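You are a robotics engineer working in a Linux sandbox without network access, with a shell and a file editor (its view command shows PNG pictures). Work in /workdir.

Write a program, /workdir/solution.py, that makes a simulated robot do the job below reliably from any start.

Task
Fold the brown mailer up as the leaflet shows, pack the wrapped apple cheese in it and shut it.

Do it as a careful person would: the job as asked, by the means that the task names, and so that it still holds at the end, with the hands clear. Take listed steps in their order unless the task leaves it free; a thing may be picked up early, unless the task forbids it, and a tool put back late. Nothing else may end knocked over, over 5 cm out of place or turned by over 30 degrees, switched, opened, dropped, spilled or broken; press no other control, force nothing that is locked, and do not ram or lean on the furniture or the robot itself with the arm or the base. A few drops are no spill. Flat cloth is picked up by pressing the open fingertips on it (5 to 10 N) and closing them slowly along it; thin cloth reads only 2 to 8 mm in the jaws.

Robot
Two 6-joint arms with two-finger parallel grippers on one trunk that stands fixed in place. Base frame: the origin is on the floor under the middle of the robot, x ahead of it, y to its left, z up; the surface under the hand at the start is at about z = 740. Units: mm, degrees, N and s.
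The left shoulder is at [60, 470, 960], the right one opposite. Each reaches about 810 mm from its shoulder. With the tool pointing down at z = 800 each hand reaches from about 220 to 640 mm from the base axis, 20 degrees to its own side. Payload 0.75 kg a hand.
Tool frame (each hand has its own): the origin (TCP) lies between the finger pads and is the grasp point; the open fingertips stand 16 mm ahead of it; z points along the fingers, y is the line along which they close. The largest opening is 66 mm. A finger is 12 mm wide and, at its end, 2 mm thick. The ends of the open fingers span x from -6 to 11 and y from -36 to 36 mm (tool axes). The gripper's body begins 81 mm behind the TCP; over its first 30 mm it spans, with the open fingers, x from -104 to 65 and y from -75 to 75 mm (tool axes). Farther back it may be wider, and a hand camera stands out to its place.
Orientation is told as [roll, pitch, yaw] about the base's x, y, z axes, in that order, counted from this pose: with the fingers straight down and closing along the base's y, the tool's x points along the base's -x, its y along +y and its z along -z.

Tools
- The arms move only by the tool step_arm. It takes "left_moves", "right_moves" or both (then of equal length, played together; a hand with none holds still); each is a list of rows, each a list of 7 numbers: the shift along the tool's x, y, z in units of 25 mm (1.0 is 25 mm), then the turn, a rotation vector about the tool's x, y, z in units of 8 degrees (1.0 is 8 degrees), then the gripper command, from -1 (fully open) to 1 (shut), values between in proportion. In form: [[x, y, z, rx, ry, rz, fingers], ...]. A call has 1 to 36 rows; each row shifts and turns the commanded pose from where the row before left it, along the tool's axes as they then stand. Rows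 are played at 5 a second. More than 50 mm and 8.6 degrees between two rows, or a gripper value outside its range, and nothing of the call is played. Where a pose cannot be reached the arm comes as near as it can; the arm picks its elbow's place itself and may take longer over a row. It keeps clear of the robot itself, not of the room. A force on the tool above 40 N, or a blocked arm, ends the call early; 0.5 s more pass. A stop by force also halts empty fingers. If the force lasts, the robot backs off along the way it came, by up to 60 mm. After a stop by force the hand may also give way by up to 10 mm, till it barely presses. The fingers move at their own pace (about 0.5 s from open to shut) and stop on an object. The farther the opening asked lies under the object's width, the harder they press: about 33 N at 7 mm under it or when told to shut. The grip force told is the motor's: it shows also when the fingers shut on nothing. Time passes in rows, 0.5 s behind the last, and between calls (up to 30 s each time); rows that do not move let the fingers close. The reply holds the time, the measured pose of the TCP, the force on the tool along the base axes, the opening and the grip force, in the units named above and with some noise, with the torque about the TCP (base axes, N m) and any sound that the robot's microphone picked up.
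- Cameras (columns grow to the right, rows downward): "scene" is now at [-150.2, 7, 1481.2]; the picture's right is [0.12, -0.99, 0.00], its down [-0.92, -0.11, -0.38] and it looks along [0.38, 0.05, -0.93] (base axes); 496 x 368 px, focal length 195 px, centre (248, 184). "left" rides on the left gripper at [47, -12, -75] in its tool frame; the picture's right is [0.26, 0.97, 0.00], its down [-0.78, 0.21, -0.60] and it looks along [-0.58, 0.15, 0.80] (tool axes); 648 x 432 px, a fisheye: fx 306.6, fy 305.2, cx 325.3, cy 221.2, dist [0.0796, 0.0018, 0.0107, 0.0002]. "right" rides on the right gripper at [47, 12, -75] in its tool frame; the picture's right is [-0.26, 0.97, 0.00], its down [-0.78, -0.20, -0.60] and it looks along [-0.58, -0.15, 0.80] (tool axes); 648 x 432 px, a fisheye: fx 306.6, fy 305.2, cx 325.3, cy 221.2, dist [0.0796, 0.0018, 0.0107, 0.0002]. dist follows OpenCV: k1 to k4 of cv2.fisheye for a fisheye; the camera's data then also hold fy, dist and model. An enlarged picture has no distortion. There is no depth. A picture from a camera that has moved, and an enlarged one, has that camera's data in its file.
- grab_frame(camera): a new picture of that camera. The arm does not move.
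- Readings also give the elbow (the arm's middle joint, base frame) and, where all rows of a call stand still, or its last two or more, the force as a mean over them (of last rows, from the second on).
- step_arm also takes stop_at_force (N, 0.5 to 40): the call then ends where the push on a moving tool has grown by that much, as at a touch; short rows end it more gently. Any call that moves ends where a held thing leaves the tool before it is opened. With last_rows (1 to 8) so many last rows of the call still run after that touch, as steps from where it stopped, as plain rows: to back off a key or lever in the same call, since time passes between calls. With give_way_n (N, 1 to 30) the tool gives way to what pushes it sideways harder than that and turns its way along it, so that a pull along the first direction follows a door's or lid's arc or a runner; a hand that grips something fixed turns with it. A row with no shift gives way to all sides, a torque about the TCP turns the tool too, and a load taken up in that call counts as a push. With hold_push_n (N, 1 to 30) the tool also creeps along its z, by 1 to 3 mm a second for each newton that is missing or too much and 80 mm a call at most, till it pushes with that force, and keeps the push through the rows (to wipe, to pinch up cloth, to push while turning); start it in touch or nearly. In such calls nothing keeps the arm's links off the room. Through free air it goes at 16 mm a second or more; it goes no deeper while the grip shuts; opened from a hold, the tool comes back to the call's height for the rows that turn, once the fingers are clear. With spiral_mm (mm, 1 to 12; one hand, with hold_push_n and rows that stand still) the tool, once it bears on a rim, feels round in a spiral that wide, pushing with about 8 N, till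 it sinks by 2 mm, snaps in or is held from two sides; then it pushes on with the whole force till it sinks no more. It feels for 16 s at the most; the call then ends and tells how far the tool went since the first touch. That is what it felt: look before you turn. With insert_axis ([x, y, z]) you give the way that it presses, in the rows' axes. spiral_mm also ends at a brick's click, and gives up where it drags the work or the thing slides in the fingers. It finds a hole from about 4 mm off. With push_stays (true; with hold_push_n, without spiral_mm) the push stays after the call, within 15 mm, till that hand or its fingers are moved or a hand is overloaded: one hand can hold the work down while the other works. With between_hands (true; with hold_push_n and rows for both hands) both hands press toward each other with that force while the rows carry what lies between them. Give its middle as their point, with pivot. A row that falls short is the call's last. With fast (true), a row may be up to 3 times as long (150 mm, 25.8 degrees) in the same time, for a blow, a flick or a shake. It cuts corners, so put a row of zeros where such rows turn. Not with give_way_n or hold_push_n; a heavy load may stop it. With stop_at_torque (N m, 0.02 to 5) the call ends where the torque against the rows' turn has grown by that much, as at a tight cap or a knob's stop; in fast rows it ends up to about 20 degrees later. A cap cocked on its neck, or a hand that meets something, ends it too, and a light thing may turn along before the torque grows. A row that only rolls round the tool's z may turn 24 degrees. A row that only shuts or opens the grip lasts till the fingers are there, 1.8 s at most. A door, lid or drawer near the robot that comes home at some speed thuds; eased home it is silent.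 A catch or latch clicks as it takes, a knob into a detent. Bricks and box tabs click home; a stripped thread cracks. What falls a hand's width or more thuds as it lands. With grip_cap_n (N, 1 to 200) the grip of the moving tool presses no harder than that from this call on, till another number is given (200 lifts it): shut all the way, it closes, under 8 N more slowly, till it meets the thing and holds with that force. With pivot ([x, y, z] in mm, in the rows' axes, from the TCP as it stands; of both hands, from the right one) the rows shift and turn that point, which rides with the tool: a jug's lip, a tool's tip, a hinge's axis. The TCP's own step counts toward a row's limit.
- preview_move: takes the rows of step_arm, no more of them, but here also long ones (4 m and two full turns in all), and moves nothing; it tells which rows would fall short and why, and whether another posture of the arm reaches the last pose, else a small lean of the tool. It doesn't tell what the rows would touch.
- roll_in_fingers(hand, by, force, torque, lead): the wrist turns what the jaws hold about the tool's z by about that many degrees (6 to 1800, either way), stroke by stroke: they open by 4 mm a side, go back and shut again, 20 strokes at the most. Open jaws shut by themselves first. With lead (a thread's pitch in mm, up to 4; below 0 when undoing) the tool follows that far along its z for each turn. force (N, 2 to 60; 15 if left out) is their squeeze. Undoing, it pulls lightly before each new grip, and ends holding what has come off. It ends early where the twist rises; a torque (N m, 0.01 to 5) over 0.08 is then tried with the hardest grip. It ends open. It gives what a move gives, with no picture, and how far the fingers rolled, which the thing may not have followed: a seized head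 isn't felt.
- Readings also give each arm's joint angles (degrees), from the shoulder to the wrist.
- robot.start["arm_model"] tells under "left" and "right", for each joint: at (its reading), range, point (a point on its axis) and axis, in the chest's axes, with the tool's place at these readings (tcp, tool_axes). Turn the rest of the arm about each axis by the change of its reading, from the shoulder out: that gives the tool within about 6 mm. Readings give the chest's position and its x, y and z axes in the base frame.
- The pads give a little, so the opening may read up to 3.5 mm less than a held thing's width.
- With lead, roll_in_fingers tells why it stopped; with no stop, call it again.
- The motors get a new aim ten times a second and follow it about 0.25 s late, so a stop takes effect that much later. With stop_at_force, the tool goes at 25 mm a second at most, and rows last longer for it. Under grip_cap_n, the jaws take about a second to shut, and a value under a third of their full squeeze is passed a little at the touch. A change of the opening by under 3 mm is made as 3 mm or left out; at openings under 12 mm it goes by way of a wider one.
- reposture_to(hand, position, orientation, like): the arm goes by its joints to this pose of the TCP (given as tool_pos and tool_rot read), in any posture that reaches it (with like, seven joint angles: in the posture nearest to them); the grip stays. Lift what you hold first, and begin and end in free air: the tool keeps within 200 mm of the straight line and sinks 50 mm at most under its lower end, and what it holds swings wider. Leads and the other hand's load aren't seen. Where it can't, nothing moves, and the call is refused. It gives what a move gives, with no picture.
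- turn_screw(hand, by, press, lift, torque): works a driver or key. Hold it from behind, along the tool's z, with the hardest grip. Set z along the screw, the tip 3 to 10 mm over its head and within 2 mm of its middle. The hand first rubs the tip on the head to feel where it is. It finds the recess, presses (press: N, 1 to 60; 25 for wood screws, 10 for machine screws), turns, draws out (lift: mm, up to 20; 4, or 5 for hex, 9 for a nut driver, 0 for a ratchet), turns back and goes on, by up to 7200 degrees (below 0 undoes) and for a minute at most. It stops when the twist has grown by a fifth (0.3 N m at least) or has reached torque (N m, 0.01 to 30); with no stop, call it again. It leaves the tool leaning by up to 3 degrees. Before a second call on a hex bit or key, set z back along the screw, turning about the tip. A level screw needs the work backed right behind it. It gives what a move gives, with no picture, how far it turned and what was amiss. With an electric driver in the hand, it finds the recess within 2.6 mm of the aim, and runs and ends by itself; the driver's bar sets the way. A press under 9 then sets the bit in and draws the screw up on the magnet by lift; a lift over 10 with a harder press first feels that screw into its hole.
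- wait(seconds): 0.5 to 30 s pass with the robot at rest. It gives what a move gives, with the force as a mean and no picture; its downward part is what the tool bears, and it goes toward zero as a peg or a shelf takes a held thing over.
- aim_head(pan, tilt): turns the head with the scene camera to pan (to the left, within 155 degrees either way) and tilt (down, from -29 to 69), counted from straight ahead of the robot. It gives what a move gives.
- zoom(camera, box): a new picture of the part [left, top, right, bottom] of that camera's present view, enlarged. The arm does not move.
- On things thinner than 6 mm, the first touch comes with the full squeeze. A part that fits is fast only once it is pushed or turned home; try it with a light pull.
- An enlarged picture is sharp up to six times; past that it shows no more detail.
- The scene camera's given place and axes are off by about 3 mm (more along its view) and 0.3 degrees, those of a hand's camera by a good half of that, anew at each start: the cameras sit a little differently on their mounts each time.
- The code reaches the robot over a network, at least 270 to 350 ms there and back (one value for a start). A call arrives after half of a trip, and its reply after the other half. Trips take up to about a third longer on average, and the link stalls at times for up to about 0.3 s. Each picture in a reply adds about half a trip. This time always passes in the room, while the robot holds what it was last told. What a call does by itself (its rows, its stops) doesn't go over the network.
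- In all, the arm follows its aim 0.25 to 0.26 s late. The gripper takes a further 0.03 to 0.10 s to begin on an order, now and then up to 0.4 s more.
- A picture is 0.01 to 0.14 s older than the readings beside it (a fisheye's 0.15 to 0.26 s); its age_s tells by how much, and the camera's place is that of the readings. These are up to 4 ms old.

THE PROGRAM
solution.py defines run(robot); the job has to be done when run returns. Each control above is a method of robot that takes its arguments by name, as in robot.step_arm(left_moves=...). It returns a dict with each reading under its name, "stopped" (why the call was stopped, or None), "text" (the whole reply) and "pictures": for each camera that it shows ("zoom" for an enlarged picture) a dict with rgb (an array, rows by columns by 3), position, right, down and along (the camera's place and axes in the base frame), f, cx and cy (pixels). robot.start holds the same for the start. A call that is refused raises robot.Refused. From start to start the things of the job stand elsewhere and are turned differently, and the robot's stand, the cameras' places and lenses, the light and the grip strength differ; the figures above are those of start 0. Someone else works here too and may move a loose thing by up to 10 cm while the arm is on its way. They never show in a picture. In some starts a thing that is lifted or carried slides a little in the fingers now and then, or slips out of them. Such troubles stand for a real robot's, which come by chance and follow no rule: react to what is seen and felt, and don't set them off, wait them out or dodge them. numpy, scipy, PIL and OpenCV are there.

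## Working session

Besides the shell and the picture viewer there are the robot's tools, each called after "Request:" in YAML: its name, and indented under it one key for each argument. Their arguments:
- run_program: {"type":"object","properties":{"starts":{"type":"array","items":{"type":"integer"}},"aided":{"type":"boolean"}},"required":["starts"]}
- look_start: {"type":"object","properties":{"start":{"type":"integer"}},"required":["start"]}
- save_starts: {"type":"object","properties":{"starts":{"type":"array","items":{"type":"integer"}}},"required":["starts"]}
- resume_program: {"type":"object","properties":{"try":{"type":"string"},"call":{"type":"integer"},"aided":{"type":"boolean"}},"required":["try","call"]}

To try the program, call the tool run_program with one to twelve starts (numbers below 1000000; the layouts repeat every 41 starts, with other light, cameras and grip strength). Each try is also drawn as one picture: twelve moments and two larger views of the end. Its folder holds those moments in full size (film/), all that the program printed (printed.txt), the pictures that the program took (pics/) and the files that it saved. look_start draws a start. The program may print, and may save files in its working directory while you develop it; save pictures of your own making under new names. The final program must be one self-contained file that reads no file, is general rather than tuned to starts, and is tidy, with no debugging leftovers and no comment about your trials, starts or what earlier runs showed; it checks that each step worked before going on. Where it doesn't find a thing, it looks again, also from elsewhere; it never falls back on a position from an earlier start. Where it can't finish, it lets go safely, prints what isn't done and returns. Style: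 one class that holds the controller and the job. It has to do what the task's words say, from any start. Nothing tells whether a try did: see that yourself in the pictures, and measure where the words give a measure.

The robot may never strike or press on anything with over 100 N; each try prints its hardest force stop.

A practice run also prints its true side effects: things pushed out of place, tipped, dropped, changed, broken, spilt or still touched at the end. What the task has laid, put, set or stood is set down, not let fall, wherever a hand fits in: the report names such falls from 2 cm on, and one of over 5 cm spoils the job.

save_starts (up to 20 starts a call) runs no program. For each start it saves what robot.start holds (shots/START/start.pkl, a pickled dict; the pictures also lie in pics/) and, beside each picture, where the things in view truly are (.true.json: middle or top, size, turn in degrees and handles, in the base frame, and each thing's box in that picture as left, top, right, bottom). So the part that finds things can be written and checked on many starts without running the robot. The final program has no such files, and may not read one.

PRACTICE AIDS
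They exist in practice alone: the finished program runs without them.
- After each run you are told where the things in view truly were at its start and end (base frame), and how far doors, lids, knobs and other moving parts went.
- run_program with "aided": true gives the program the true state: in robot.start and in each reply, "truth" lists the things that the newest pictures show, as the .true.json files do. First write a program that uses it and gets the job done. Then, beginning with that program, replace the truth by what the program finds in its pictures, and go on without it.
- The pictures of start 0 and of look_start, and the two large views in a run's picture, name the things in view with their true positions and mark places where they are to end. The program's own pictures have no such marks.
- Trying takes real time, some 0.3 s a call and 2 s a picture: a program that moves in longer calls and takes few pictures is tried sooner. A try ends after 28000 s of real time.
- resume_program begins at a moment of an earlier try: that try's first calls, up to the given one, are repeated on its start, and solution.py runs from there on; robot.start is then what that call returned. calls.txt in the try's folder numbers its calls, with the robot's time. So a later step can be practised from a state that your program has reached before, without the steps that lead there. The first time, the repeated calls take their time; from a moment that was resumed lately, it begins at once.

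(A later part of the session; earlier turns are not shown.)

Request:
run_program:
  starts: [37,38,40,41,43,48]
  aided: true

```text
start 37: the program ran to its end; ended at 1273 s after 590 calls; force stops 2, the hardest at 40 N; side effects: none; picture: runs/089_start37/film.png
truly, at the start (base frame, mm): brown mailer middle [330.0, 196.0, 741.0], turned -109.0 degrees; wrapped apple cheese middle [334.0, -184.0, 756.0], turned -89.0 degrees; brown mailer inside top [334.0, 195.0, 743.0], turned -109.0 degrees; brown mailer left back ear middle [458.0, 281.0, 741.0], turned to 0.0 degrees (shut 90.0, open 0.0); brown mailer left outer wall middle [374.0, 319.0, 741.0], turned to 0.0 degrees (shut 90.0, open 0.0); brown mailer left wall top middle [385.0, 352.0, 741.0], turned to 0.0 degrees (shut 90.0, open 0.0); brown mailer left inner wall middle [397.0, 384.0, 741.0], turned to 0.0 degrees (shut 90.0, open 0.0); brown mailer right inner wall middle [264.0, 8.0, 741.0], turned to 0.0 degrees (shut 90.0, open 0.0); brown mailer right wall top middle [276.0, 41.0, 741.0], turned to 0.0 degrees (shut 90.0, open 0.0); brown mailer left lid wing middle [542.0, 239.0, 741.0], turned to 0.0 degrees (shut 90.0, open 0.0); brown mailer back wall middle [418.0, 165.0, 741.0], turned to -0.0 degrees (shut 90.0, open 0.0); brown mailer right outer wall middle [287.0, 74.0, 741.0], turned to 0.0 degrees (shut 90.0, open 0.0); brown mailer left front ear middle [285.0, 342.0, 741.0], turned to -0.0 degrees (shut 90.0, open 0.0); brown mailer right back ear middle [376.0, 50.0, 741.0], turned to 0.0 degrees (shut 90.0, open 0.0); brown mailer lid middle [504.0, 135.0, 741.0], turned to 0.0 degrees (shut 90.0, open 0.0); brown mailer right front ear middle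 [203.0, 111.0, 741.0], turned to -0.0 degrees (shut 90.0, open 0.0)
truly, at the end (base frame, mm): brown mailer middle [397.0, 15.0, 742.0], turned -89.0 degrees; brown mailer left wall top middle [394.0, 110.0, 805.0], turned to 81.2 degrees (shut 90.0, open 0.0); brown mailer right wall top middle [399.0, -80.0, 804.0], turned to 94.9 degrees (shut 90.0, open 0.0); brown mailer left outer wall middle [394.0, 113.0, 773.0], turned to 89.6 degrees (shut 90.0, open 0.0); brown mailer right outer wall middle [399.0, -84.0, 773.0], turned to 89.6 degrees (shut 90.0, open 0.0); brown mailer left inner wall middle [395.0, 106.0, 775.0], turned to 98.1 degrees (shut 90.0, open 0.0); brown mailer left front ear middle [360.0, 109.0, 772.0], turned to 89.5 degrees (shut 90.0, open 0.0); brown mailer right inner wall middle [399.0, -77.0, 773.0], turned to 85.3 degrees (shut 90.0, open 0.0); brown mailer left back ear middle [428.0, 111.0, 771.0], turned to 89.6 degrees (shut 90.0, open 0.0); brown mailer right front ear middle [365.0, -81.0, 772.0], turned to 89.5 degrees (shut 90.0, open 0.0); brown mailer left lid wing middle [395.0, 102.0, 779.0], turned to 89.0 degrees (shut 90.0, open 0.0); brown mailer right lid wing middle [399.0, -73.0, 779.0], turned to 88.1 degrees (shut 90.0, open 0.0); brown mailer lid middle [397.0, 15.0, 802.0], turned to 91.0 degrees (shut 90.0, open 0.0); brown mailer tuck flap middle [338.0, 13.0, 772.0], turned to 88.6 degrees (shut 90.0, open 0.0); brown mailer front wall middle [335.0, 13.0, 773.0], turned to 89.2 degrees (shut 90.0, open 0.0); brown mailer back wall middle [458.0, 16.0, 773.0], turned to 91.2 degrees (shut 90.0, open 0.0)
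truly, parts that move: brown mailer left back ear turns from 90 (shut) to 0 (open) degrees: 0 at the start, -43.3 to 153.1 on the way, 89.6 at the end; brown mailer left outer wall turns from 90 (shut) to 0 (open) degrees: 0 at the start, -1 to 90.2 on the way, 89.6 at the end; brown mailer left wall top turns from 90 (shut) to 0 (open) degrees: 0 at the start, -0.5 to 105.3 on the way, 81.2 at the end; brown mailer left inner wall turns from 90 (shut) to 0 (open) degrees: 0 at the start, 0 to 106.2 on the way, 98.1 at the end; brown mailer right inner wall turns from 90 (shut) to 0 (open) degrees: 0 at the start, 0 to 110 on the way, 85.3 at the end; brown mailer right wall top turns from 90 (shut) to 0 (open) degrees: 0 at the start, -0.4 to 104.6 on the way, 94.9 at the end; brown mailer left lid wing turns from 90 (shut) to 0 (open) degrees: 0 at the start, 0 to 90.1 on the way, 89 at the end; brown mailer back wall turns from 90 (shut) to 0 (open) degrees: -0 at the start, -0 to 151.9 on the way, 91.2 at the end

start 38: the program ran to its end; ended at 1224 s after 552 calls; force stops 0; side effects: none; picture: runs/089_start38/film.png
truly, at the start (base frame, mm): brown mailer middle [318.0, 247.0, 741.0], turned -77.0 degrees; wrapped apple cheese middle [341.0, -133.0, 756.0], turned -87.0 degrees; brown mailer inside top [322.0, 248.0, 743.0], turned -77.0 degrees; brown mailer right inner wall middle [363.0, 53.0, 741.0], turned to 0.0 degrees (shut 90.0, open 0.0); brown mailer left outer wall middle [289.0, 374.0, 741.0], turned to 0.0 degrees (shut 90.0, open 0.0); brown mailer right wall top middle [355.0, 87.0, 741.0], turned to 0.0 degrees (shut 90.0, open 0.0); brown mailer right front ear middle [257.0, 107.0, 741.0], turned to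 -0.0 degrees (shut 90.0, open 0.0); brown mailer left wall top middle [281.0, 408.0, 741.0], turned to 0.0 degrees (shut 90.0, open 0.0); brown mailer left back ear middle [380.0, 387.0, 741.0], turned to 0.0 degrees (shut 90.0, open 0.0); brown mailer left inner wall middle [274.0, 441.0, 741.0], turned to 0.0 degrees (shut 90.0, open 0.0); brown mailer right outer wall middle [348.0, 121.0, 741.0], turned to 0.0 degrees (shut 90.0, open 0.0); brown mailer left front ear middle [202.0, 346.0, 741.0], turned to -0.0 degrees (shut 90.0, open 0.0); brown mailer back wall middle [409.0, 268.0, 741.0], turned to -0.0 degrees (shut 90.0, open 0.0); brown mailer left lid wing middle [474.0, 397.0, 741.0], turned to 0.0 degrees (shut 90.0, open 0.0); brown mailer front wall middle [228.0, 227.0, 741.0], turned to 0.0 degrees (shut 90.0, open 0.0); brown mailer right back ear middle [435.0, 149.0, 741.0], turned to 0.0 degrees (shut 90.0, open 0.0)
truly, at the end (base frame, mm): brown mailer middle [399.0, 7.0, 741.0], turned -89.0 degrees; brown mailer right wall top middle [402.0, -88.0, 804.0], turned to 94.3 degrees (shut 90.0, open 0.0); brown mailer left wall top middle [397.0, 102.0, 805.0], turned to 87.0 degrees (shut 90.0, open 0.0); brown mailer right outer wall middle [402.0, -91.0, 773.0], turned to 89.6 degrees (shut 90.0, open 0.0); brown mailer right inner wall middle [402.0, -85.0, 773.0], turned to 86.1 degrees (shut 90.0, open 0.0); brown mailer left outer wall middle [397.0, 106.0, 773.0], turned to 89.6 degrees (shut 90.0, open 0.0); brown mailer right front ear middle [367.0, -89.0, 772.0], turned to 89.5 degrees (shut 90.0, open 0.0); brown mailer right lid wing middle [402.0, -81.0, 779.0], turned to 87.9 degrees (shut 90.0, open 0.0); brown mailer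 left front ear middle [362.0, 102.0, 772.0], turned to 89.5 degrees (shut 90.0, open 0.0); brown mailer left inner wall middle [397.0, 99.0, 774.0], turned to 92.4 degrees (shut 90.0, open 0.0); brown mailer left back ear middle [430.0, 103.0, 771.0], turned to 89.6 degrees (shut 90.0, open 0.0); brown mailer left lid wing middle [397.0, 95.0, 779.0], turned to 89.0 degrees (shut 90.0, open 0.0); brown mailer lid middle [400.0, 7.0, 802.0], turned to 91.0 degrees (shut 90.0, open 0.0); brown mailer tuck flap middle [340.0, 6.0, 772.0], turned to 88.6 degrees (shut 90.0, open 0.0); brown mailer front wall middle [337.0, 6.0, 773.0], turned to 89.2 degrees (shut 90.0, open 0.0); brown mailer back wall middle [460.0, 9.0, 773.0], turned to 91.2 degrees (shut 90.0, open 0.0)
truly, parts that move: brown mailer right inner wall turns from 90 (shut) to 0 (open) degrees: 0 at the start, 0 to 110.4 on the way, 86.1 at the end; brown mailer left outer wall turns from 90 (shut) to 0 (open) degrees: 0 at the start, -0.9 to 90.4 on the way, 89.6 at the end; brown mailer right wall top turns from 90 (shut) to 0 (open) degrees: 0 at the start, -0.5 to 96.8 on the way, 94.3 at the end; brown mailer right front ear turns from 90 (shut) to 0 (open) degrees: -0 at the start, -70.5 to 145.9 on the way, 89.5 at the end; brown mailer left wall top turns from 90 (shut) to 0 (open) degrees: 0 at the start, -0.3 to 106.4 on the way, 87 at the end; brown mailer left back ear turns from 90 (shut) to 0 (open) degrees: 0 at the start, -56.3 to 152.6 on the way, 89.6 at the end; brown mailer left inner wall turns from 90 (shut) to 0 (open) degrees: 0 at the start, 0 to 109.6 on the way, 92.4 at the end; brown mailer right outer wall turns from 90 (shut) to 0 (open) degrees: 0 at the start, -0.1 to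 90.4 on the way, 89.6 at the end

start 40: the program ran to its end; ended at 1510 s after 713 calls; force stops 0; side effects: none; picture: runs/089_start40/film.png
truly, at the start (base frame, mm): brown mailer middle [382.0, 159.0, 741.0], turned -86.0 degrees; wrapped apple cheese middle [418.0, -226.0, 756.0], turned -94.0 degrees; brown mailer inside top [386.0, 160.0, 743.0], turned -86.0 degrees; brown mailer left outer wall middle [374.0, 289.0, 741.0], turned to 0.0 degrees (shut 90.0, open 0.0); brown mailer left wall top middle [372.0, 324.0, 741.0], turned to 0.0 degrees (shut 90.0, open 0.0); brown mailer left back ear middle [466.0, 287.0, 741.0], turned to 0.0 degrees (shut 90.0, open 0.0); brown mailer left inner wall middle [369.0, 358.0, 741.0], turned to 0.0 degrees (shut 90.0, open 0.0); brown mailer left front ear middle [283.0, 276.0, 741.0], turned to -0.0 degrees (shut 90.0, open 0.0); brown mailer back wall middle [475.0, 165.0, 741.0], turned to -0.0 degrees (shut 90.0, open 0.0); brown mailer left lid wing middle [560.0, 281.0, 741.0], turned to 0.0 degrees (shut 90.0, open 0.0); brown mailer front wall middle [289.0, 154.0, 741.0], turned to 0.0 degrees (shut 90.0, open 0.0); brown mailer lid middle [566.0, 171.0, 741.0], turned to 0.0 degrees (shut 90.0, open 0.0); brown mailer right front ear middle [298.0, 31.0, 741.0], turned to -0.0 degrees (shut 90.0, open 0.0); brown mailer right inner wall middle [394.0, -39.0, 741.0], turned to 0.0 degrees (shut 90.0, open 0.0); brown mailer right wall top middle [392.0, -5.0, 741.0], turned to 0.0 degrees (shut 90.0, open 0.0); brown mailer right outer wall middle [390.0, 30.0, 741.0], turned to 0.0 degrees (shut 90.0, open 0.0)
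truly, at the end (base frame, mm): brown mailer middle [393.0, 7.0, 741.0], turned -92.0 degrees; brown mailer right wall top middle [390.0, -88.0, 805.0], turned to 84.7 degrees (shut 90.0, open 0.0); brown mailer left wall top middle [396.0, 102.0, 805.0], turned to 81.6 degrees (shut 90.0, open 0.0); brown mailer right outer wall middle [390.0, -92.0, 773.0], turned to 89.6 degrees (shut 90.0, open 0.0); brown mailer left outer wall middle [396.0, 105.0, 773.0], turned to 89.6 degrees (shut 90.0, open 0.0); brown mailer right inner wall middle [390.0, -85.0, 774.0], turned to 95.7 degrees (shut 90.0, open 0.0); brown mailer right front ear middle [356.0, -87.0, 772.0], turned to 89.5 degrees (shut 90.0, open 0.0); brown mailer right lid wing middle [391.0, -81.0, 779.0], turned to 87.9 degrees (shut 90.0, open 0.0); brown mailer left inner wall middle [396.0, 98.0, 774.0], turned to 97.6 degrees (shut 90.0, open 0.0); brown mailer left front ear middle [361.0, 103.0, 772.0], turned to 89.5 degrees (shut 90.0, open 0.0); brown mailer left back ear middle [429.0, 101.0, 771.0], turned to 89.6 degrees (shut 90.0, open 0.0); brown mailer left lid wing middle [396.0, 94.0, 779.0], turned to 89.0 degrees (shut 90.0, open 0.0); brown mailer lid middle [393.0, 7.0, 802.0], turned to 91.0 degrees (shut 90.0, open 0.0); brown mailer tuck flap middle [334.0, 8.0, 772.0], turned to 88.6 degrees (shut 90.0, open 0.0); brown mailer back wall middle [454.0, 5.0, 773.0], turned to 91.2 degrees (shut 90.0, open 0.0); brown mailer front wall middle [331.0, 9.0, 773.0], turned to 89.2 degrees (shut 90.0, open 0.0)
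truly, parts that move: brown mailer left outer wall turns from 90 (shut) to 0 (open) degrees: 0 at the start, -0.6 to 89.9 on the way, 89.6 at the end; brown mailer left wall top turns from 90 (shut) to 0 (open) degrees: 0 at the start, -3.5 to 108.8 on the way, 81.6 at the end; brown mailer left back ear turns from 90 (shut) to 0 (open) degrees: 0 at the start, -47.7 to 156.3 on the way, 89.6 at the end; brown mailer left inner wall turns from 90 (shut) to 0 (open) degrees: 0 at the start, 0 to 106 on the way, 97.6 at the end; brown mailer left front ear turns from 90 (shut) to 0 (open) degrees: -0 at the start, -62.8 to 144.1 on the way, 89.5 at the end; brown mailer back wall turns from 90 (shut) to 0 (open) degrees: -0 at the start, -0 to 153 on the way, 91.2 at the end; brown mailer left lid wing turns from 90 (shut) to 0 (open) degrees: 0 at the start, -1.5 to 91 on the way, 89 at the end; brown mailer front wall turns from 90 (shut) to 0 (open) degrees: 0 at the start, 0 to 157 on the way, 89.2 at the end

start 41: the program ran to its end; ended at 1147 s after 527 calls; force stops 0; side effects: none; picture: runs/089_start41/film.png
truly, at the start (base frame, mm): brown mailer middle [370.0, 352.0, 741.0], turned -73.0 degrees; wrapped apple cheese middle [352.0, -80.0, 756.0], turned -90.0 degrees; brown mailer inside top [374.0, 353.0, 743.0], turned -73.0 degrees; brown mailer right front ear middle [318.0, 208.0, 741.0], turned to -0.0 degrees (shut 90.0, open 0.0); brown mailer right inner wall middle [428.0, 162.0, 741.0], turned to 0.0 degrees (shut 90.0, open 0.0); brown mailer right wall top middle [418.0, 195.0, 741.0], turned to 0.0 degrees (shut 90.0, open 0.0); brown mailer left outer wall middle [332.0, 477.0, 741.0], turned to 0.0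 degrees (shut 90.0, open 0.0); brown mailer left front ear middle [247.0, 443.0, 741.0], turned to -0.0 degrees (shut 90.0, open 0.0); brown mailer left wall top middle [322.0, 510.0, 741.0], turned to 0.0 degrees (shut 90.0, open 0.0); brown mailer right outer wall middle [408.0, 228.0, 741.0], turned to 0.0 degrees (shut 90.0, open 0.0); brown mailer left inner wall middle [312.0, 543.0, 741.0], turned to 0.0 degrees (shut 90.0, open 0.0); brown mailer left back ear middle [422.0, 496.0, 741.0], turned to 0.0 degrees (shut 90.0, open 0.0); brown mailer front wall middle [281.0, 325.0, 741.0], turned to 0.0 degrees (shut 90.0, open 0.0); brown mailer back wall middle [459.0, 379.0, 741.0], turned to -0.0 degrees (shut 90.0, open 0.0); brown mailer right back ear middle [493.0, 262.0, 741.0], turned to 0.0 degrees (shut 90.0, open 0.0); brown mailer left lid wing middle [515.0, 512.0, 741.0], turned to 0.0 degrees (shut 90.0, open 0.0)
truly, at the end (base frame, mm): brown mailer middle [403.0, 16.0, 741.0], turned -91.0 degrees; wrapped apple cheese middle [405.0, 20.0, 759.0], turned 0.0 degrees; brown mailer right wall top middle [401.0, -79.0, 804.0], turned to 94.9 degrees (shut 90.0, open 0.0); brown mailer left wall top middle [406.0, 111.0, 805.0], turned to 80.6 degrees (shut 90.0, open 0.0); brown mailer right outer wall middle [401.0, -82.0, 773.0], turned to 89.6 degrees (shut 90.0, open 0.0); brown mailer left outer wall middle [406.0, 115.0, 773.0], turned to 89.6 degrees (shut 90.0, open 0.0); brown mailer right inner wall middle [401.0, -76.0, 773.0], turned to 85.5 degrees (shut 90.0, open 0.0); brown mailer right front ear middle [367.0, -78.0, 772.0], turned to 89.5 degrees (shut 90.0, open 0.0); brown mailer left inner wall middle [406.0, 108.0,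 775.0], turned to 98.7 degrees (shut 90.0, open 0.0); brown mailer right lid wing middle [402.0, -72.0, 779.0], turned to 87.9 degrees (shut 90.0, open 0.0); brown mailer left front ear middle [371.0, 112.0, 772.0], turned to 89.5 degrees (shut 90.0, open 0.0); brown mailer left back ear middle [439.0, 111.0, 771.0], turned to 89.6 degrees (shut 90.0, open 0.0); brown mailer left lid wing middle [406.0, 104.0, 779.0], turned to 89.0 degrees (shut 90.0, open 0.0); brown mailer lid middle [404.0, 16.0, 802.0], turned to 91.0 degrees (shut 90.0, open 0.0); brown mailer back wall middle [464.0, 15.0, 773.0], turned to 91.2 degrees (shut 90.0, open 0.0); brown mailer tuck flap middle [345.0, 18.0, 772.0], turned to 88.6 degrees (shut 90.0, open 0.0)
truly, parts that move: brown mailer right front ear turns from 90 (shut) to 0 (open) degrees: -0 at the start, -64.1 to 149.8 on the way, 89.5 at the end; brown mailer right inner wall turns from 90 (shut) to 0 (open) degrees: 0 at the start, 0 to 110.4 on the way, 85.5 at the end; brown mailer right wall top turns from 90 (shut) to 0 (open) degrees: 0 at the start, -0.5 to 110.4 on the way, 94.9 at the end; brown mailer left outer wall turns from 90 (shut) to 0 (open) degrees: 0 at the start, -0.3 to 90 on the way, 89.6 at the end; brown mailer left front ear turns from 90 (shut) to 0 (open) degrees: -0 at the start, -64.1 to 148.5 on the way, 89.5 at the end; brown mailer left wall top turns from 90 (shut) to 0 (open) degrees: 0 at the start, -0.6 to 109.5 on the way, 80.6 at the end; brown mailer right outer wall turns from 90 (shut) to 0 (open) degrees: 0 at the start, -0.1 to 90 on the way, 89.6 at the end; brown mailer left inner wall turns from 90 (shut) to 0 (open) degrees: 0 at the start, 0 to 106.6 on the way, 98.7 at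 the end

start 43: the program ran to its end; ended at 1195 s after 551 calls; force stops 0; side effects: none; picture: runs/089_start43/film.png
truly, at the start (base frame, mm): brown mailer middle [438.0, 291.0, 741.0], turned -80.0 degrees; wrapped apple cheese middle [460.0, -80.0, 756.0], turned -86.0 degrees; brown mailer inside top [442.0, 291.0, 743.0], turned -80.0 degrees; brown mailer left front ear middle [327.0, 396.0, 741.0], turned to -0.0 degrees (shut 90.0, open 0.0); brown mailer left wall top middle [410.0, 453.0, 741.0], turned to 0.0 degrees (shut 90.0, open 0.0); brown mailer left outer wall middle [416.0, 419.0, 741.0], turned to 0.0 degrees (shut 90.0, open 0.0); brown mailer left inner wall middle [404.0, 487.0, 741.0], turned to 0.0 degrees (shut 90.0, open 0.0); brown mailer left back ear middle [507.0, 427.0, 741.0], turned to 0.0 degrees (shut 90.0, open 0.0); brown mailer front wall middle [346.0, 275.0, 741.0], turned to 0.0 degrees (shut 90.0, open 0.0); brown mailer right front ear middle [368.0, 155.0, 741.0], turned to -0.0 degrees (shut 90.0, open 0.0); brown mailer right inner wall middle [472.0, 95.0, 741.0], turned to 0.0 degrees (shut 90.0, open 0.0); brown mailer right wall top middle [466.0, 128.0, 741.0], turned to 0.0 degrees (shut 90.0, open 0.0); brown mailer back wall middle [529.0, 307.0, 741.0], turned to -0.0 degrees (shut 90.0, open 0.0); brown mailer right outer wall middle [460.0, 163.0, 741.0], turned to 0.0 degrees (shut 90.0, open 0.0); brown mailer left lid wing middle [602.0, 431.0, 741.0], turned to 0.0 degrees (shut 90.0, open 0.0); brown mailer lid middle [619.0, 322.0, 741.0], turned to 0.0 degrees (shut 90.0, open 0.0)
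truly, at the end (base frame, mm): brown mailer middle [399.0, 13.0, 741.0], turned -90.0 degrees; wrapped apple cheese middle [399.0, 19.0, 759.0], turned 1.0 degrees; brown mailer left wall top middle [399.0, 108.0, 805.0], turned to 80.5 degrees (shut 90.0, open 0.0); brown mailer right wall top middle [399.0, -82.0, 805.0], turned to 81.3 degrees (shut 90.0, open 0.0); brown mailer left outer wall middle [399.0, 112.0, 773.0], turned to 89.6 degrees (shut 90.0, open 0.0); brown mailer right outer wall middle [399.0, -85.0, 773.0], turned to 89.7 degrees (shut 90.0, open 0.0); brown mailer left inner wall middle [399.0, 104.0, 775.0], turned to 98.8 degrees (shut 90.0, open 0.0); brown mailer left front ear middle [364.0, 108.0, 772.0], turned to 89.5 degrees (shut 90.0, open 0.0); brown mailer left back ear middle [432.0, 108.0, 771.0], turned to 89.6 degrees (shut 90.0, open 0.0); brown mailer left lid wing middle [399.0, 100.0, 779.0], turned to 89.0 degrees (shut 90.0, open 0.0); brown mailer right inner wall middle [399.0, -79.0, 775.0], turned to 99.0 degrees (shut 90.0, open 0.0); brown mailer right front ear middle [364.0, -82.0, 772.0], turned to 89.6 degrees (shut 90.0, open 0.0); brown mailer right lid wing middle [399.0, -75.0, 779.0], turned to 88.0 degrees (shut 90.0, open 0.0); brown mailer lid middle [399.0, 13.0, 802.0], turned to 91.0 degrees (shut 90.0, open 0.0); brown mailer tuck flap middle [340.0, 13.0, 772.0], turned to 88.6 degrees (shut 90.0, open 0.0); brown mailer front wall middle [337.0, 13.0, 773.0], turned to 89.2 degrees (shut 90.0, open 0.0)
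truly, parts that move: brown mailer left front ear turns from 90 (shut) to 0 (open) degrees: -0 at the start, -66.6 to 149.2 on the way, 89.5 at the end; brown mailer left wall top turns from 90 (shut) to 0 (open) degrees: 0 at the start, -0.5 to 109.1 on the way, 80.5 at the end; brown mailer left outer wall turns from 90 (shut) to 0 (open) degrees: 0 at the start, -0.8 to 90.2 on the way, 89.6 at the end; brown mailer left inner wall turns from 90 (shut) to 0 (open) degrees: 0 at the start, 0 to 108.7 on the way, 98.8 at the end; brown mailer left back ear turns from 90 (shut) to 0 (open) degrees: 0 at the start, -56 to 153.7 on the way, 89.6 at the end; brown mailer front wall turns from 90 (shut) to 0 (open) degrees: 0 at the start, 0 to 158.3 on the way, 89.2 at the end; brown mailer right front ear turns from 90 (shut) to 0 (open) degrees: -0 at the start, -69.6 to 148 on the way, 89.6 at the end; brown mailer right inner wall turns from 90 (shut) to 0 (open) degrees: 0 at the start, 0 to 110.1 on the way, 99 at the end

start 48: the program ran to its end; ended at 1253 s after 597 calls; force stops 0; side effects: none; picture: runs/089_start48/film.png
truly, at the start (base frame, mm): brown mailer middle [369.0, 133.0, 741.0], turned -74.0 degrees; wrapped apple cheese middle [378.0, -227.0, 756.0], turned -94.0 degrees; brown mailer inside top [373.0, 134.0, 743.0], turned -74.0 degrees; brown mailer right inner wall middle [424.0, -59.0, 741.0], turned to 0.0 degrees (shut 90.0, open 0.0); brown mailer right front ear middle [315.0, -10.0, 741.0], turned to -0.0 degrees (shut 90.0, open 0.0); brown mailer right wall top middle [414.0, -26.0, 741.0], turned to 0.0 degrees (shut 90.0, open 0.0); brown mailer back wall middle [459.0, 158.0, 741.0], turned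 to -0.0 degrees (shut 90.0, open 0.0); brown mailer right outer wall middle [405.0, 8.0, 741.0], turned to 0.0 degrees (shut 90.0, open 0.0); brown mailer left outer wall middle [334.0, 258.0, 741.0], turned to 0.0 degrees (shut 90.0, open 0.0); brown mailer left back ear middle [424.0, 275.0, 741.0], turned to 0.0 degrees (shut 90.0, open 0.0); brown mailer front wall middle [280.0, 107.0, 741.0], turned to 0.0 degrees (shut 90.0, open 0.0); brown mailer left wall top middle [325.0, 291.0, 741.0], turned to 0.0 degrees (shut 90.0, open 0.0); brown mailer left front ear middle [248.0, 225.0, 741.0], turned to -0.0 degrees (shut 90.0, open 0.0); brown mailer left inner wall middle [315.0, 324.0, 741.0], turned to 0.0 degrees (shut 90.0, open 0.0); brown mailer lid middle [547.0, 183.0, 741.0], turned to 0.0 degrees (shut 90.0, open 0.0); brown mailer left lid wing middle [518.0, 289.0, 741.0], turned to 0.0 degrees (shut 90.0, open 0.0)
truly, at the end (base frame, mm): brown mailer middle [401.0, -1.0, 741.0], turned -89.0 degrees; brown mailer left wall top middle [400.0, 94.0, 805.0], turned to 90.0 degrees (shut 90.0, open 0.0); brown mailer right wall top middle [403.0, -96.0, 805.0], turned to 81.7 degrees (shut 90.0, open 0.0); brown mailer left outer wall middle [400.0, 98.0, 773.0], turned to 89.6 degrees (shut 90.0, open 0.0); brown mailer right outer wall middle [403.0, -99.0, 773.0], turned to 89.7 degrees (shut 90.0, open 0.0); brown mailer left inner wall middle [400.0, 91.0, 774.0], turned to 89.4 degrees (shut 90.0, open 0.0); brown mailer left front ear middle [366.0, 94.0, 772.0], turned to 89.5 degrees (shut 90.0, open 0.0); brown mailer left back ear middle [433.0, 95.0, 771.0], turned to 89.6 degrees (shut 90.0, open 0.0); brown mailer left lid wing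 middle [400.0, 87.0, 779.0], turned to 89.0 degrees (shut 90.0, open 0.0); brown mailer right inner wall middle [403.0, -93.0, 774.0], turned to 98.7 degrees (shut 90.0, open 0.0); brown mailer right front ear middle [368.0, -96.0, 772.0], turned to 89.6 degrees (shut 90.0, open 0.0); brown mailer right back ear middle [436.0, -96.0, 771.0], turned to 89.6 degrees (shut 90.0, open 0.0); brown mailer right lid wing middle [403.0, -89.0, 779.0], turned to 87.9 degrees (shut 90.0, open 0.0); brown mailer lid middle [402.0, -1.0, 802.0], turned to 91.0 degrees (shut 90.0, open 0.0); brown mailer tuck flap middle [342.0, -2.0, 772.0], turned to 88.6 degrees (shut 90.0, open 0.0); brown mailer front wall middle [339.0, -2.0, 773.0], turned to 89.2 degrees (shut 90.0, open 0.0)
truly, parts that move: brown mailer right inner wall turns from 90 (shut) to 0 (open) degrees: 0 at the start, 0 to 110.4 on the way, 98.7 at the end; brown mailer right front ear turns from 90 (shut) to 0 (open) degrees: -0 at the start, -65.5 to 145.9 on the way, 89.6 at the end; brown mailer right wall top turns from 90 (shut) to 0 (open) degrees: 0 at the start, -0.3 to 94.5 on the way, 81.7 at the end; brown mailer back wall turns from 90 (shut) to 0 (open) degrees: -0 at the start, -0 to 153.5 on the way, 91.1 at the end; brown mailer right outer wall turns from 90 (shut) to 0 (open) degrees: 0 at the start, -0.1 to 90.5 on the way, 89.7 at the end; brown mailer left outer wall turns from 90 (shut) to 0 (open) degrees: 0 at the start, -0.6 to 90.4 on the way, 89.6 at the end; brown mailer left back ear turns from 90 (shut) to 0 (open) degrees: 0 at the start, -49.9 to 153.8 on the way, 89.6 at the end; brown mailer front wall turns from 90 (shut) to 0 (open) degrees: 0 at the start, 0 to 157 on the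 way, 89.2 at the end
```

```bash
cd /workdir && python3 an.py 089
```

```text
089_start37 crease_inner -1#113 w59/58/58; crease_inner 1#129 w59/58/58; crease_back_ear#145 w60/54/54; crease_front#219 w61/58 stopped in row 7 (left hand): the force on the tool passed its limit a; crease_front#252 again w61/61 stopped in row 6 (left hand): the force on the tool passed its limit a; oback#307 [-10,5,4]; ears -1#399 nocheese; side 1#519 nocheese; crease_tuck#568 {tuck: 47>55, left wing: 87>100} | The mailer is folded and shut, with the cheese in it.
089_start38 crease_inner -1#106 w58/57/57; crease_inner 1#124 w61/58/58; crease_back_ear#142 w61/54/54; crease_front#204 w60/60/60; shift_mailer#499 again; wings#518 [-5,8,0]; crease_tuck#532 {tuck: 47>53}; shut_lid#552 {right wing: 88>69} | The mailer is folded and shut, with the cheese in it.
089_start40 crease_inner -1#108 w56/56/56; crease_inner -1#126 again w57/55/54; crease_inner 1#141 w56/56/56; crease_back_ear#159 w55/55/54; crease_front#224 w61/61/46 {right inner: 29>14}; side -1#412 the top of the wall is not creased 0 clicks; side -1#464 again the top of the wall is not creased 0 clicks; side -1#515 again the top of the wall is not creased 0 clicks; side -1#589 again | The mailer is folded and shut, with the cheese in it.
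089_start41 crease_inner -1#115 w61/58/58; crease_inner 1#131 w62/58/58; crease_back_ear#149 w58/54/54; crease_front#205 w58/58/58 | The mailer is folded and shut, with the cheese in it.
089_start43 crease_inner -1#118 w57/57/57; crease_inner 1#134 w63/59/58; crease_back_ear#152 w58/54/54; crease_front#217 w59/59/59 | The mailer is folded and shut, with the cheese in it.
089_start48 crease_inner -1#129 w60/58/58; crease_inner 1#147 w62/58/58; crease_back_ear#165 w62/54/54; crease_front#227 w59/59/59; shift_mailer#540 again | The mailer is folded and shut, with the cheese in it.
```

```bash
cd /workdir && awk '/>> crease_front_wall/{p=1} />> overbend_front_wall/{p=0} p' runs/089_start37/log.txt | cut -c1-170 | head -40; echo; awk '/>> crease_inner_wall/{p=1} />> crease_back_ear/{p=0} p' runs/089_start40/log.txt | cut -c1-170
```

```text
>> crease_front_wall
191 l tip [-64.4  75.6   4.9] err [-1.4 -0.3  1.9] F [-2.8  4.6 15.2] w 65.8 [-130.1   75.9    2.3] go
192 l tip [-97.5  75.6   3.7] err [-0.2 -0.1 -0.2] F [ 0.8 -0.9 22.6] w 65.8 pressed
193 l tip [-67.1  76.    4.6] err [ 1.5  0.5 -0.5] F [-0.7  1.7 22.8] w 57.0 [-124.1   76.5    2. ] squeeze 46.0 7.7
194 l tip [-62.6  76.6   4.6] err [ 2.   0.9 -0.6] F [ 1.6  0.  23.8] w 65.3 [-127.8   76.5    1.9] squeeze 66.0 0.0
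198 l tip [-60.5  77.9   3.8] err [-1.3  2.2  1. ] F [-3.9  7.2 15.3] w 65.8 [-126.3   78.6    1.7] go
199 l tip [-93.5  77.7   3.2] err [ 0.  -0.2  0.5] F [ 0.9 -2.4 27.4] w 65.8 pressed
200 l tip [-62.2  76.8   4.7] err [ 0.6 -0.7  0.9] F [ 0.   1.7 26. ] w 61.4 [-123.5   77.6    2.5] squeeze 46.0 7.5
201 l tip [-61.8  77.9   3.8] err [ 0.4  1.2 -0.9] F [-5.4  5.9 23.4] w 61.3 [-122.7   78.4   11.2] tip_over
   ! 202 stopped in row 7 (left hand): the force on the tool passed its limit at 40 N (the readings are from after the stop); the commanded pose is now the measured one
202 l tip [-61.2  78.2   4.5] err [0. 0. 0.] F [ 5.6 -6.   1.6] w 57.8 [-113.    78.5   30.1] tip_over
crease front wall was cut short: stopped in row 7 (left hand): the force on the tool passed its limit at 40 N (the readings are from after the stop); the commanded pose i
   ang 216 {Lback ear: 2, Linner: 18, Rinner: 20, back: 37, front: 9} [400.0, -1.0, 742.0] 0.0 0
== crease_front_wall: call 219 t 410.7 396.8 0.8 0.4
>> crease_front_wall
225 l tip [-63.6  76.8   4.9] err [-0.4  0.7  2. ] F [-1.6  3.8 16.4] w 65.3 [-128.9   76.7    2.4] go
226 l tip [-96.9  76.8   3.3] err [-0.4 -0.1 -0.5] F [ 0.9 -1.9 24.5] w 65.4 pressed
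227 l tip [-66.3  76.6   5. ] err [ 1.7 -0.1 -0.1] F [-0.1  1.8 23.8] w 56.8 [-123.1   76.9    2.5] squeeze 46.0 12.5
228 l tip [-66.   76.8   4.5] err [-2.2  0.  -0.5] F [ 0.  -2.3 29.2] w 65.6 [-131.6   77.1    2.1] squeeze 66.0 0.2
231 l tip [-61.4  73.9   4.7] err [ 1.2 -1.9  1.9] F [-5.4  9.1 13.2] w 65.4 [-126.8   74.1    2.4] go
232 l tip [-94.2  73.7   3.5] err [ 0.2 -0.3 -0.1] F [-4.8  7.6 26.2] w 65.4 pressed
233 l tip [-61.3  73.8   4.2] err [ 2.6 -0.1 -0.5] F [-3.1  3.7 26. ] w 61.0 [-122.2   73.8    2.1] squeeze 46.0 12.6
234 l tip [-61.6  73.8   4.2] err [-0.2 -0.1 -0.2] F [-5.   6.8 24.6] w 60.6 [-121.7   73.9   11.3] tip_over
   ! 235 stopped in row 6 (left hand): the force on the tool passed its limit at 40 N (the readings are from after the stop); the commanded pose is now the measured one
235 l tip [-59.7  74.5   4.2] err [0. 0. 0.] F [ 5.4 -6.7 -1.1] w 60.6 [-114.2   74.7   30.6] tip_over
crease front wall was cut short: stopped in row 6 (left hand): the force on the tool passed its limit at 40 N (the readings are from after the stop); the commanded pose i
   ang 249 {Linner: 18, Rinner: 20, back: 37, front: 13} [403.0, -3.0, 741.0] 0.0 0
== crease_front_wall: call 252 t 479.1 400.2 -0.3 0.2

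>> crease_inner_wall -1
96 r tip [ -2.2 236.8   0.5] err [-2.2 -2.2 -0.3] F [-1.1 -3.5 11.3] w 65.3 [ -2.5 171.5   2.4] go
97 r tip [ -2.7 204.7   0.9] err [-0.2 -0.2 -0.4] F [ 2.4 -0.2 22.8] w 65.3 pressed
98 r tip [ -3.6 230.   -0.9] err [-1.2  2.5 -1. ] F [ 0.4  0.6 19. ] w 56.5 [ -3.6 173.6   1.5] squeeze 46.0 9.0
99 r tip [ -3.3 229.    8.8] err [0.3 0.5 0.6] F [-4.8 -7.  22.6] w 56.3 [ -3.3 173.1   2.1] tip_over
100 r tip [ -3.3 210.5  43.7] err [0.1 2.9 2.6] F [-4.5 -6.9 25.9] w 56.1 [ -3.4 170.7   4.2] tip_over
101 r tip [ -3.2 225.3  22.2] err [0.5 1.  1.7] F [ 2.7  3.3 13.9] w 56.3 [ -3.2 172.3   3.2] tip_over
102 r tip [ -3.2 231.   25.5] err [ 0.5 -0.3  3.4] F [ 1.  -0.6  1.2] w 65.6 [ -3.3 169.3   3.3] squeeze 66.0 0.1
   ang 105 {Rinner: 15} [302.0, 30.0, 742.0] 1.0 0
== crease_inner_wall: call 108 t 165.9 303.9 35.2 1.4
>> crease_inner_wall -1
114 r tip [  0.3 232.7  -0.5] err [ 0.   2.2 -1. ] F [-3.2 -4.7  6.3] w 66.0 [ -0.1 166.7   1.9] go
115 r tip [  0.4 199.3   1. ] err [0.5 0.4 0.2] F [-3.5 -7.5 23.9] w 65.3 pressed
116 r tip [  0.9 224.7  -0.4] err [ 0.7  3.7 -0.1] F [-0.5 -2.2 21.4] w 57.4 [  0.5 167.3   1.8] squeeze 46.0 12.0
117 r tip [  0.6 223.6   9.1] err [0.  0.5 0.2] F [-4.7 -8.4 24.7] w 57.0 [  0.4 167.1   1.9] tip_over
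118 r tip [  0.3 206.1  41.7] err [-0.   0.6  0.4] F [-4.  -8.7 25.1] w 54.6 [  0.5 167.7   2.9] tip_over
119 r tip [  0.4 220.1  21.3] err [ 0.1 -1.6  0.9] F [ 1.6  1.  18.1] w 54.3 [  0.6 169.    2.8] tip_over
120 r tip [  0.5 225.7  25.2] err [ 0.4 -1.9  3.1] F [-0.9 -1.2  1. ] w 65.6 [  0.9 163.9   3.1] squeeze 66.0 0.1
   ang 123 {Rinner: 30} [302.0, 29.0, 742.0] 1.0 0
== crease_inner_wall: call 126 t 205.0 302.8 34.5 1.3
>> crease_inner_wall 1
129 l tip [ -0.9 236.1   1.8] err [-1.2  1.4  1.1] F [-1.8  3.7 17.9] w 65.3 [ -1.6 170.8   3.8] go
130 l tip [ -1.7 203.8   2.3] err [-0.1  0.1 -0.4] F [ 1.5 -0.2 22.4] w 65.8 pressed
131 l tip [ -2.  228.8   1.4] err [-0.5 -2.9 -0.1] F [ 0.8 -3.5 20.3] w 56.3 [ -2.2 172.6   3.9] squeeze 46.0 9.2
132 l tip [ -2.  227.8  10.7] err [ 0.1 -0.6  0. ] F [-4.9  6.7 23.9] w 56.1 [ -2.2 172.1   4. ] tip_over
133 l tip [ -2.1 210.2  45.9] err [ 0.1 -2.2  2.5] F [-2.7  5.4 25.9] w 56.1 [ -2.1 170.2   6.5] tip_over
134 l tip [ -2.6 224.6  23.9] err [-0.4 -0.7  0.9] F [ 1.3 -1.8 16.4] w 56.1 [ -2.6 171.8   5. ] tip_over
135 l tip [ -1.9 231.5  25.8] err [0.4 2.1 1.4] F [-0.2 -0.4 18.9] w 64.7 [ -1.7 170.6   3.9] squeeze 66.0 0.1
   ang 138 {Linner: 15, Rinner: 30} [302.0, 30.0, 742.0] 2.0 0
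== crease_inner_wall: call 141 t 240.8 302.7 35.4 1.6
```

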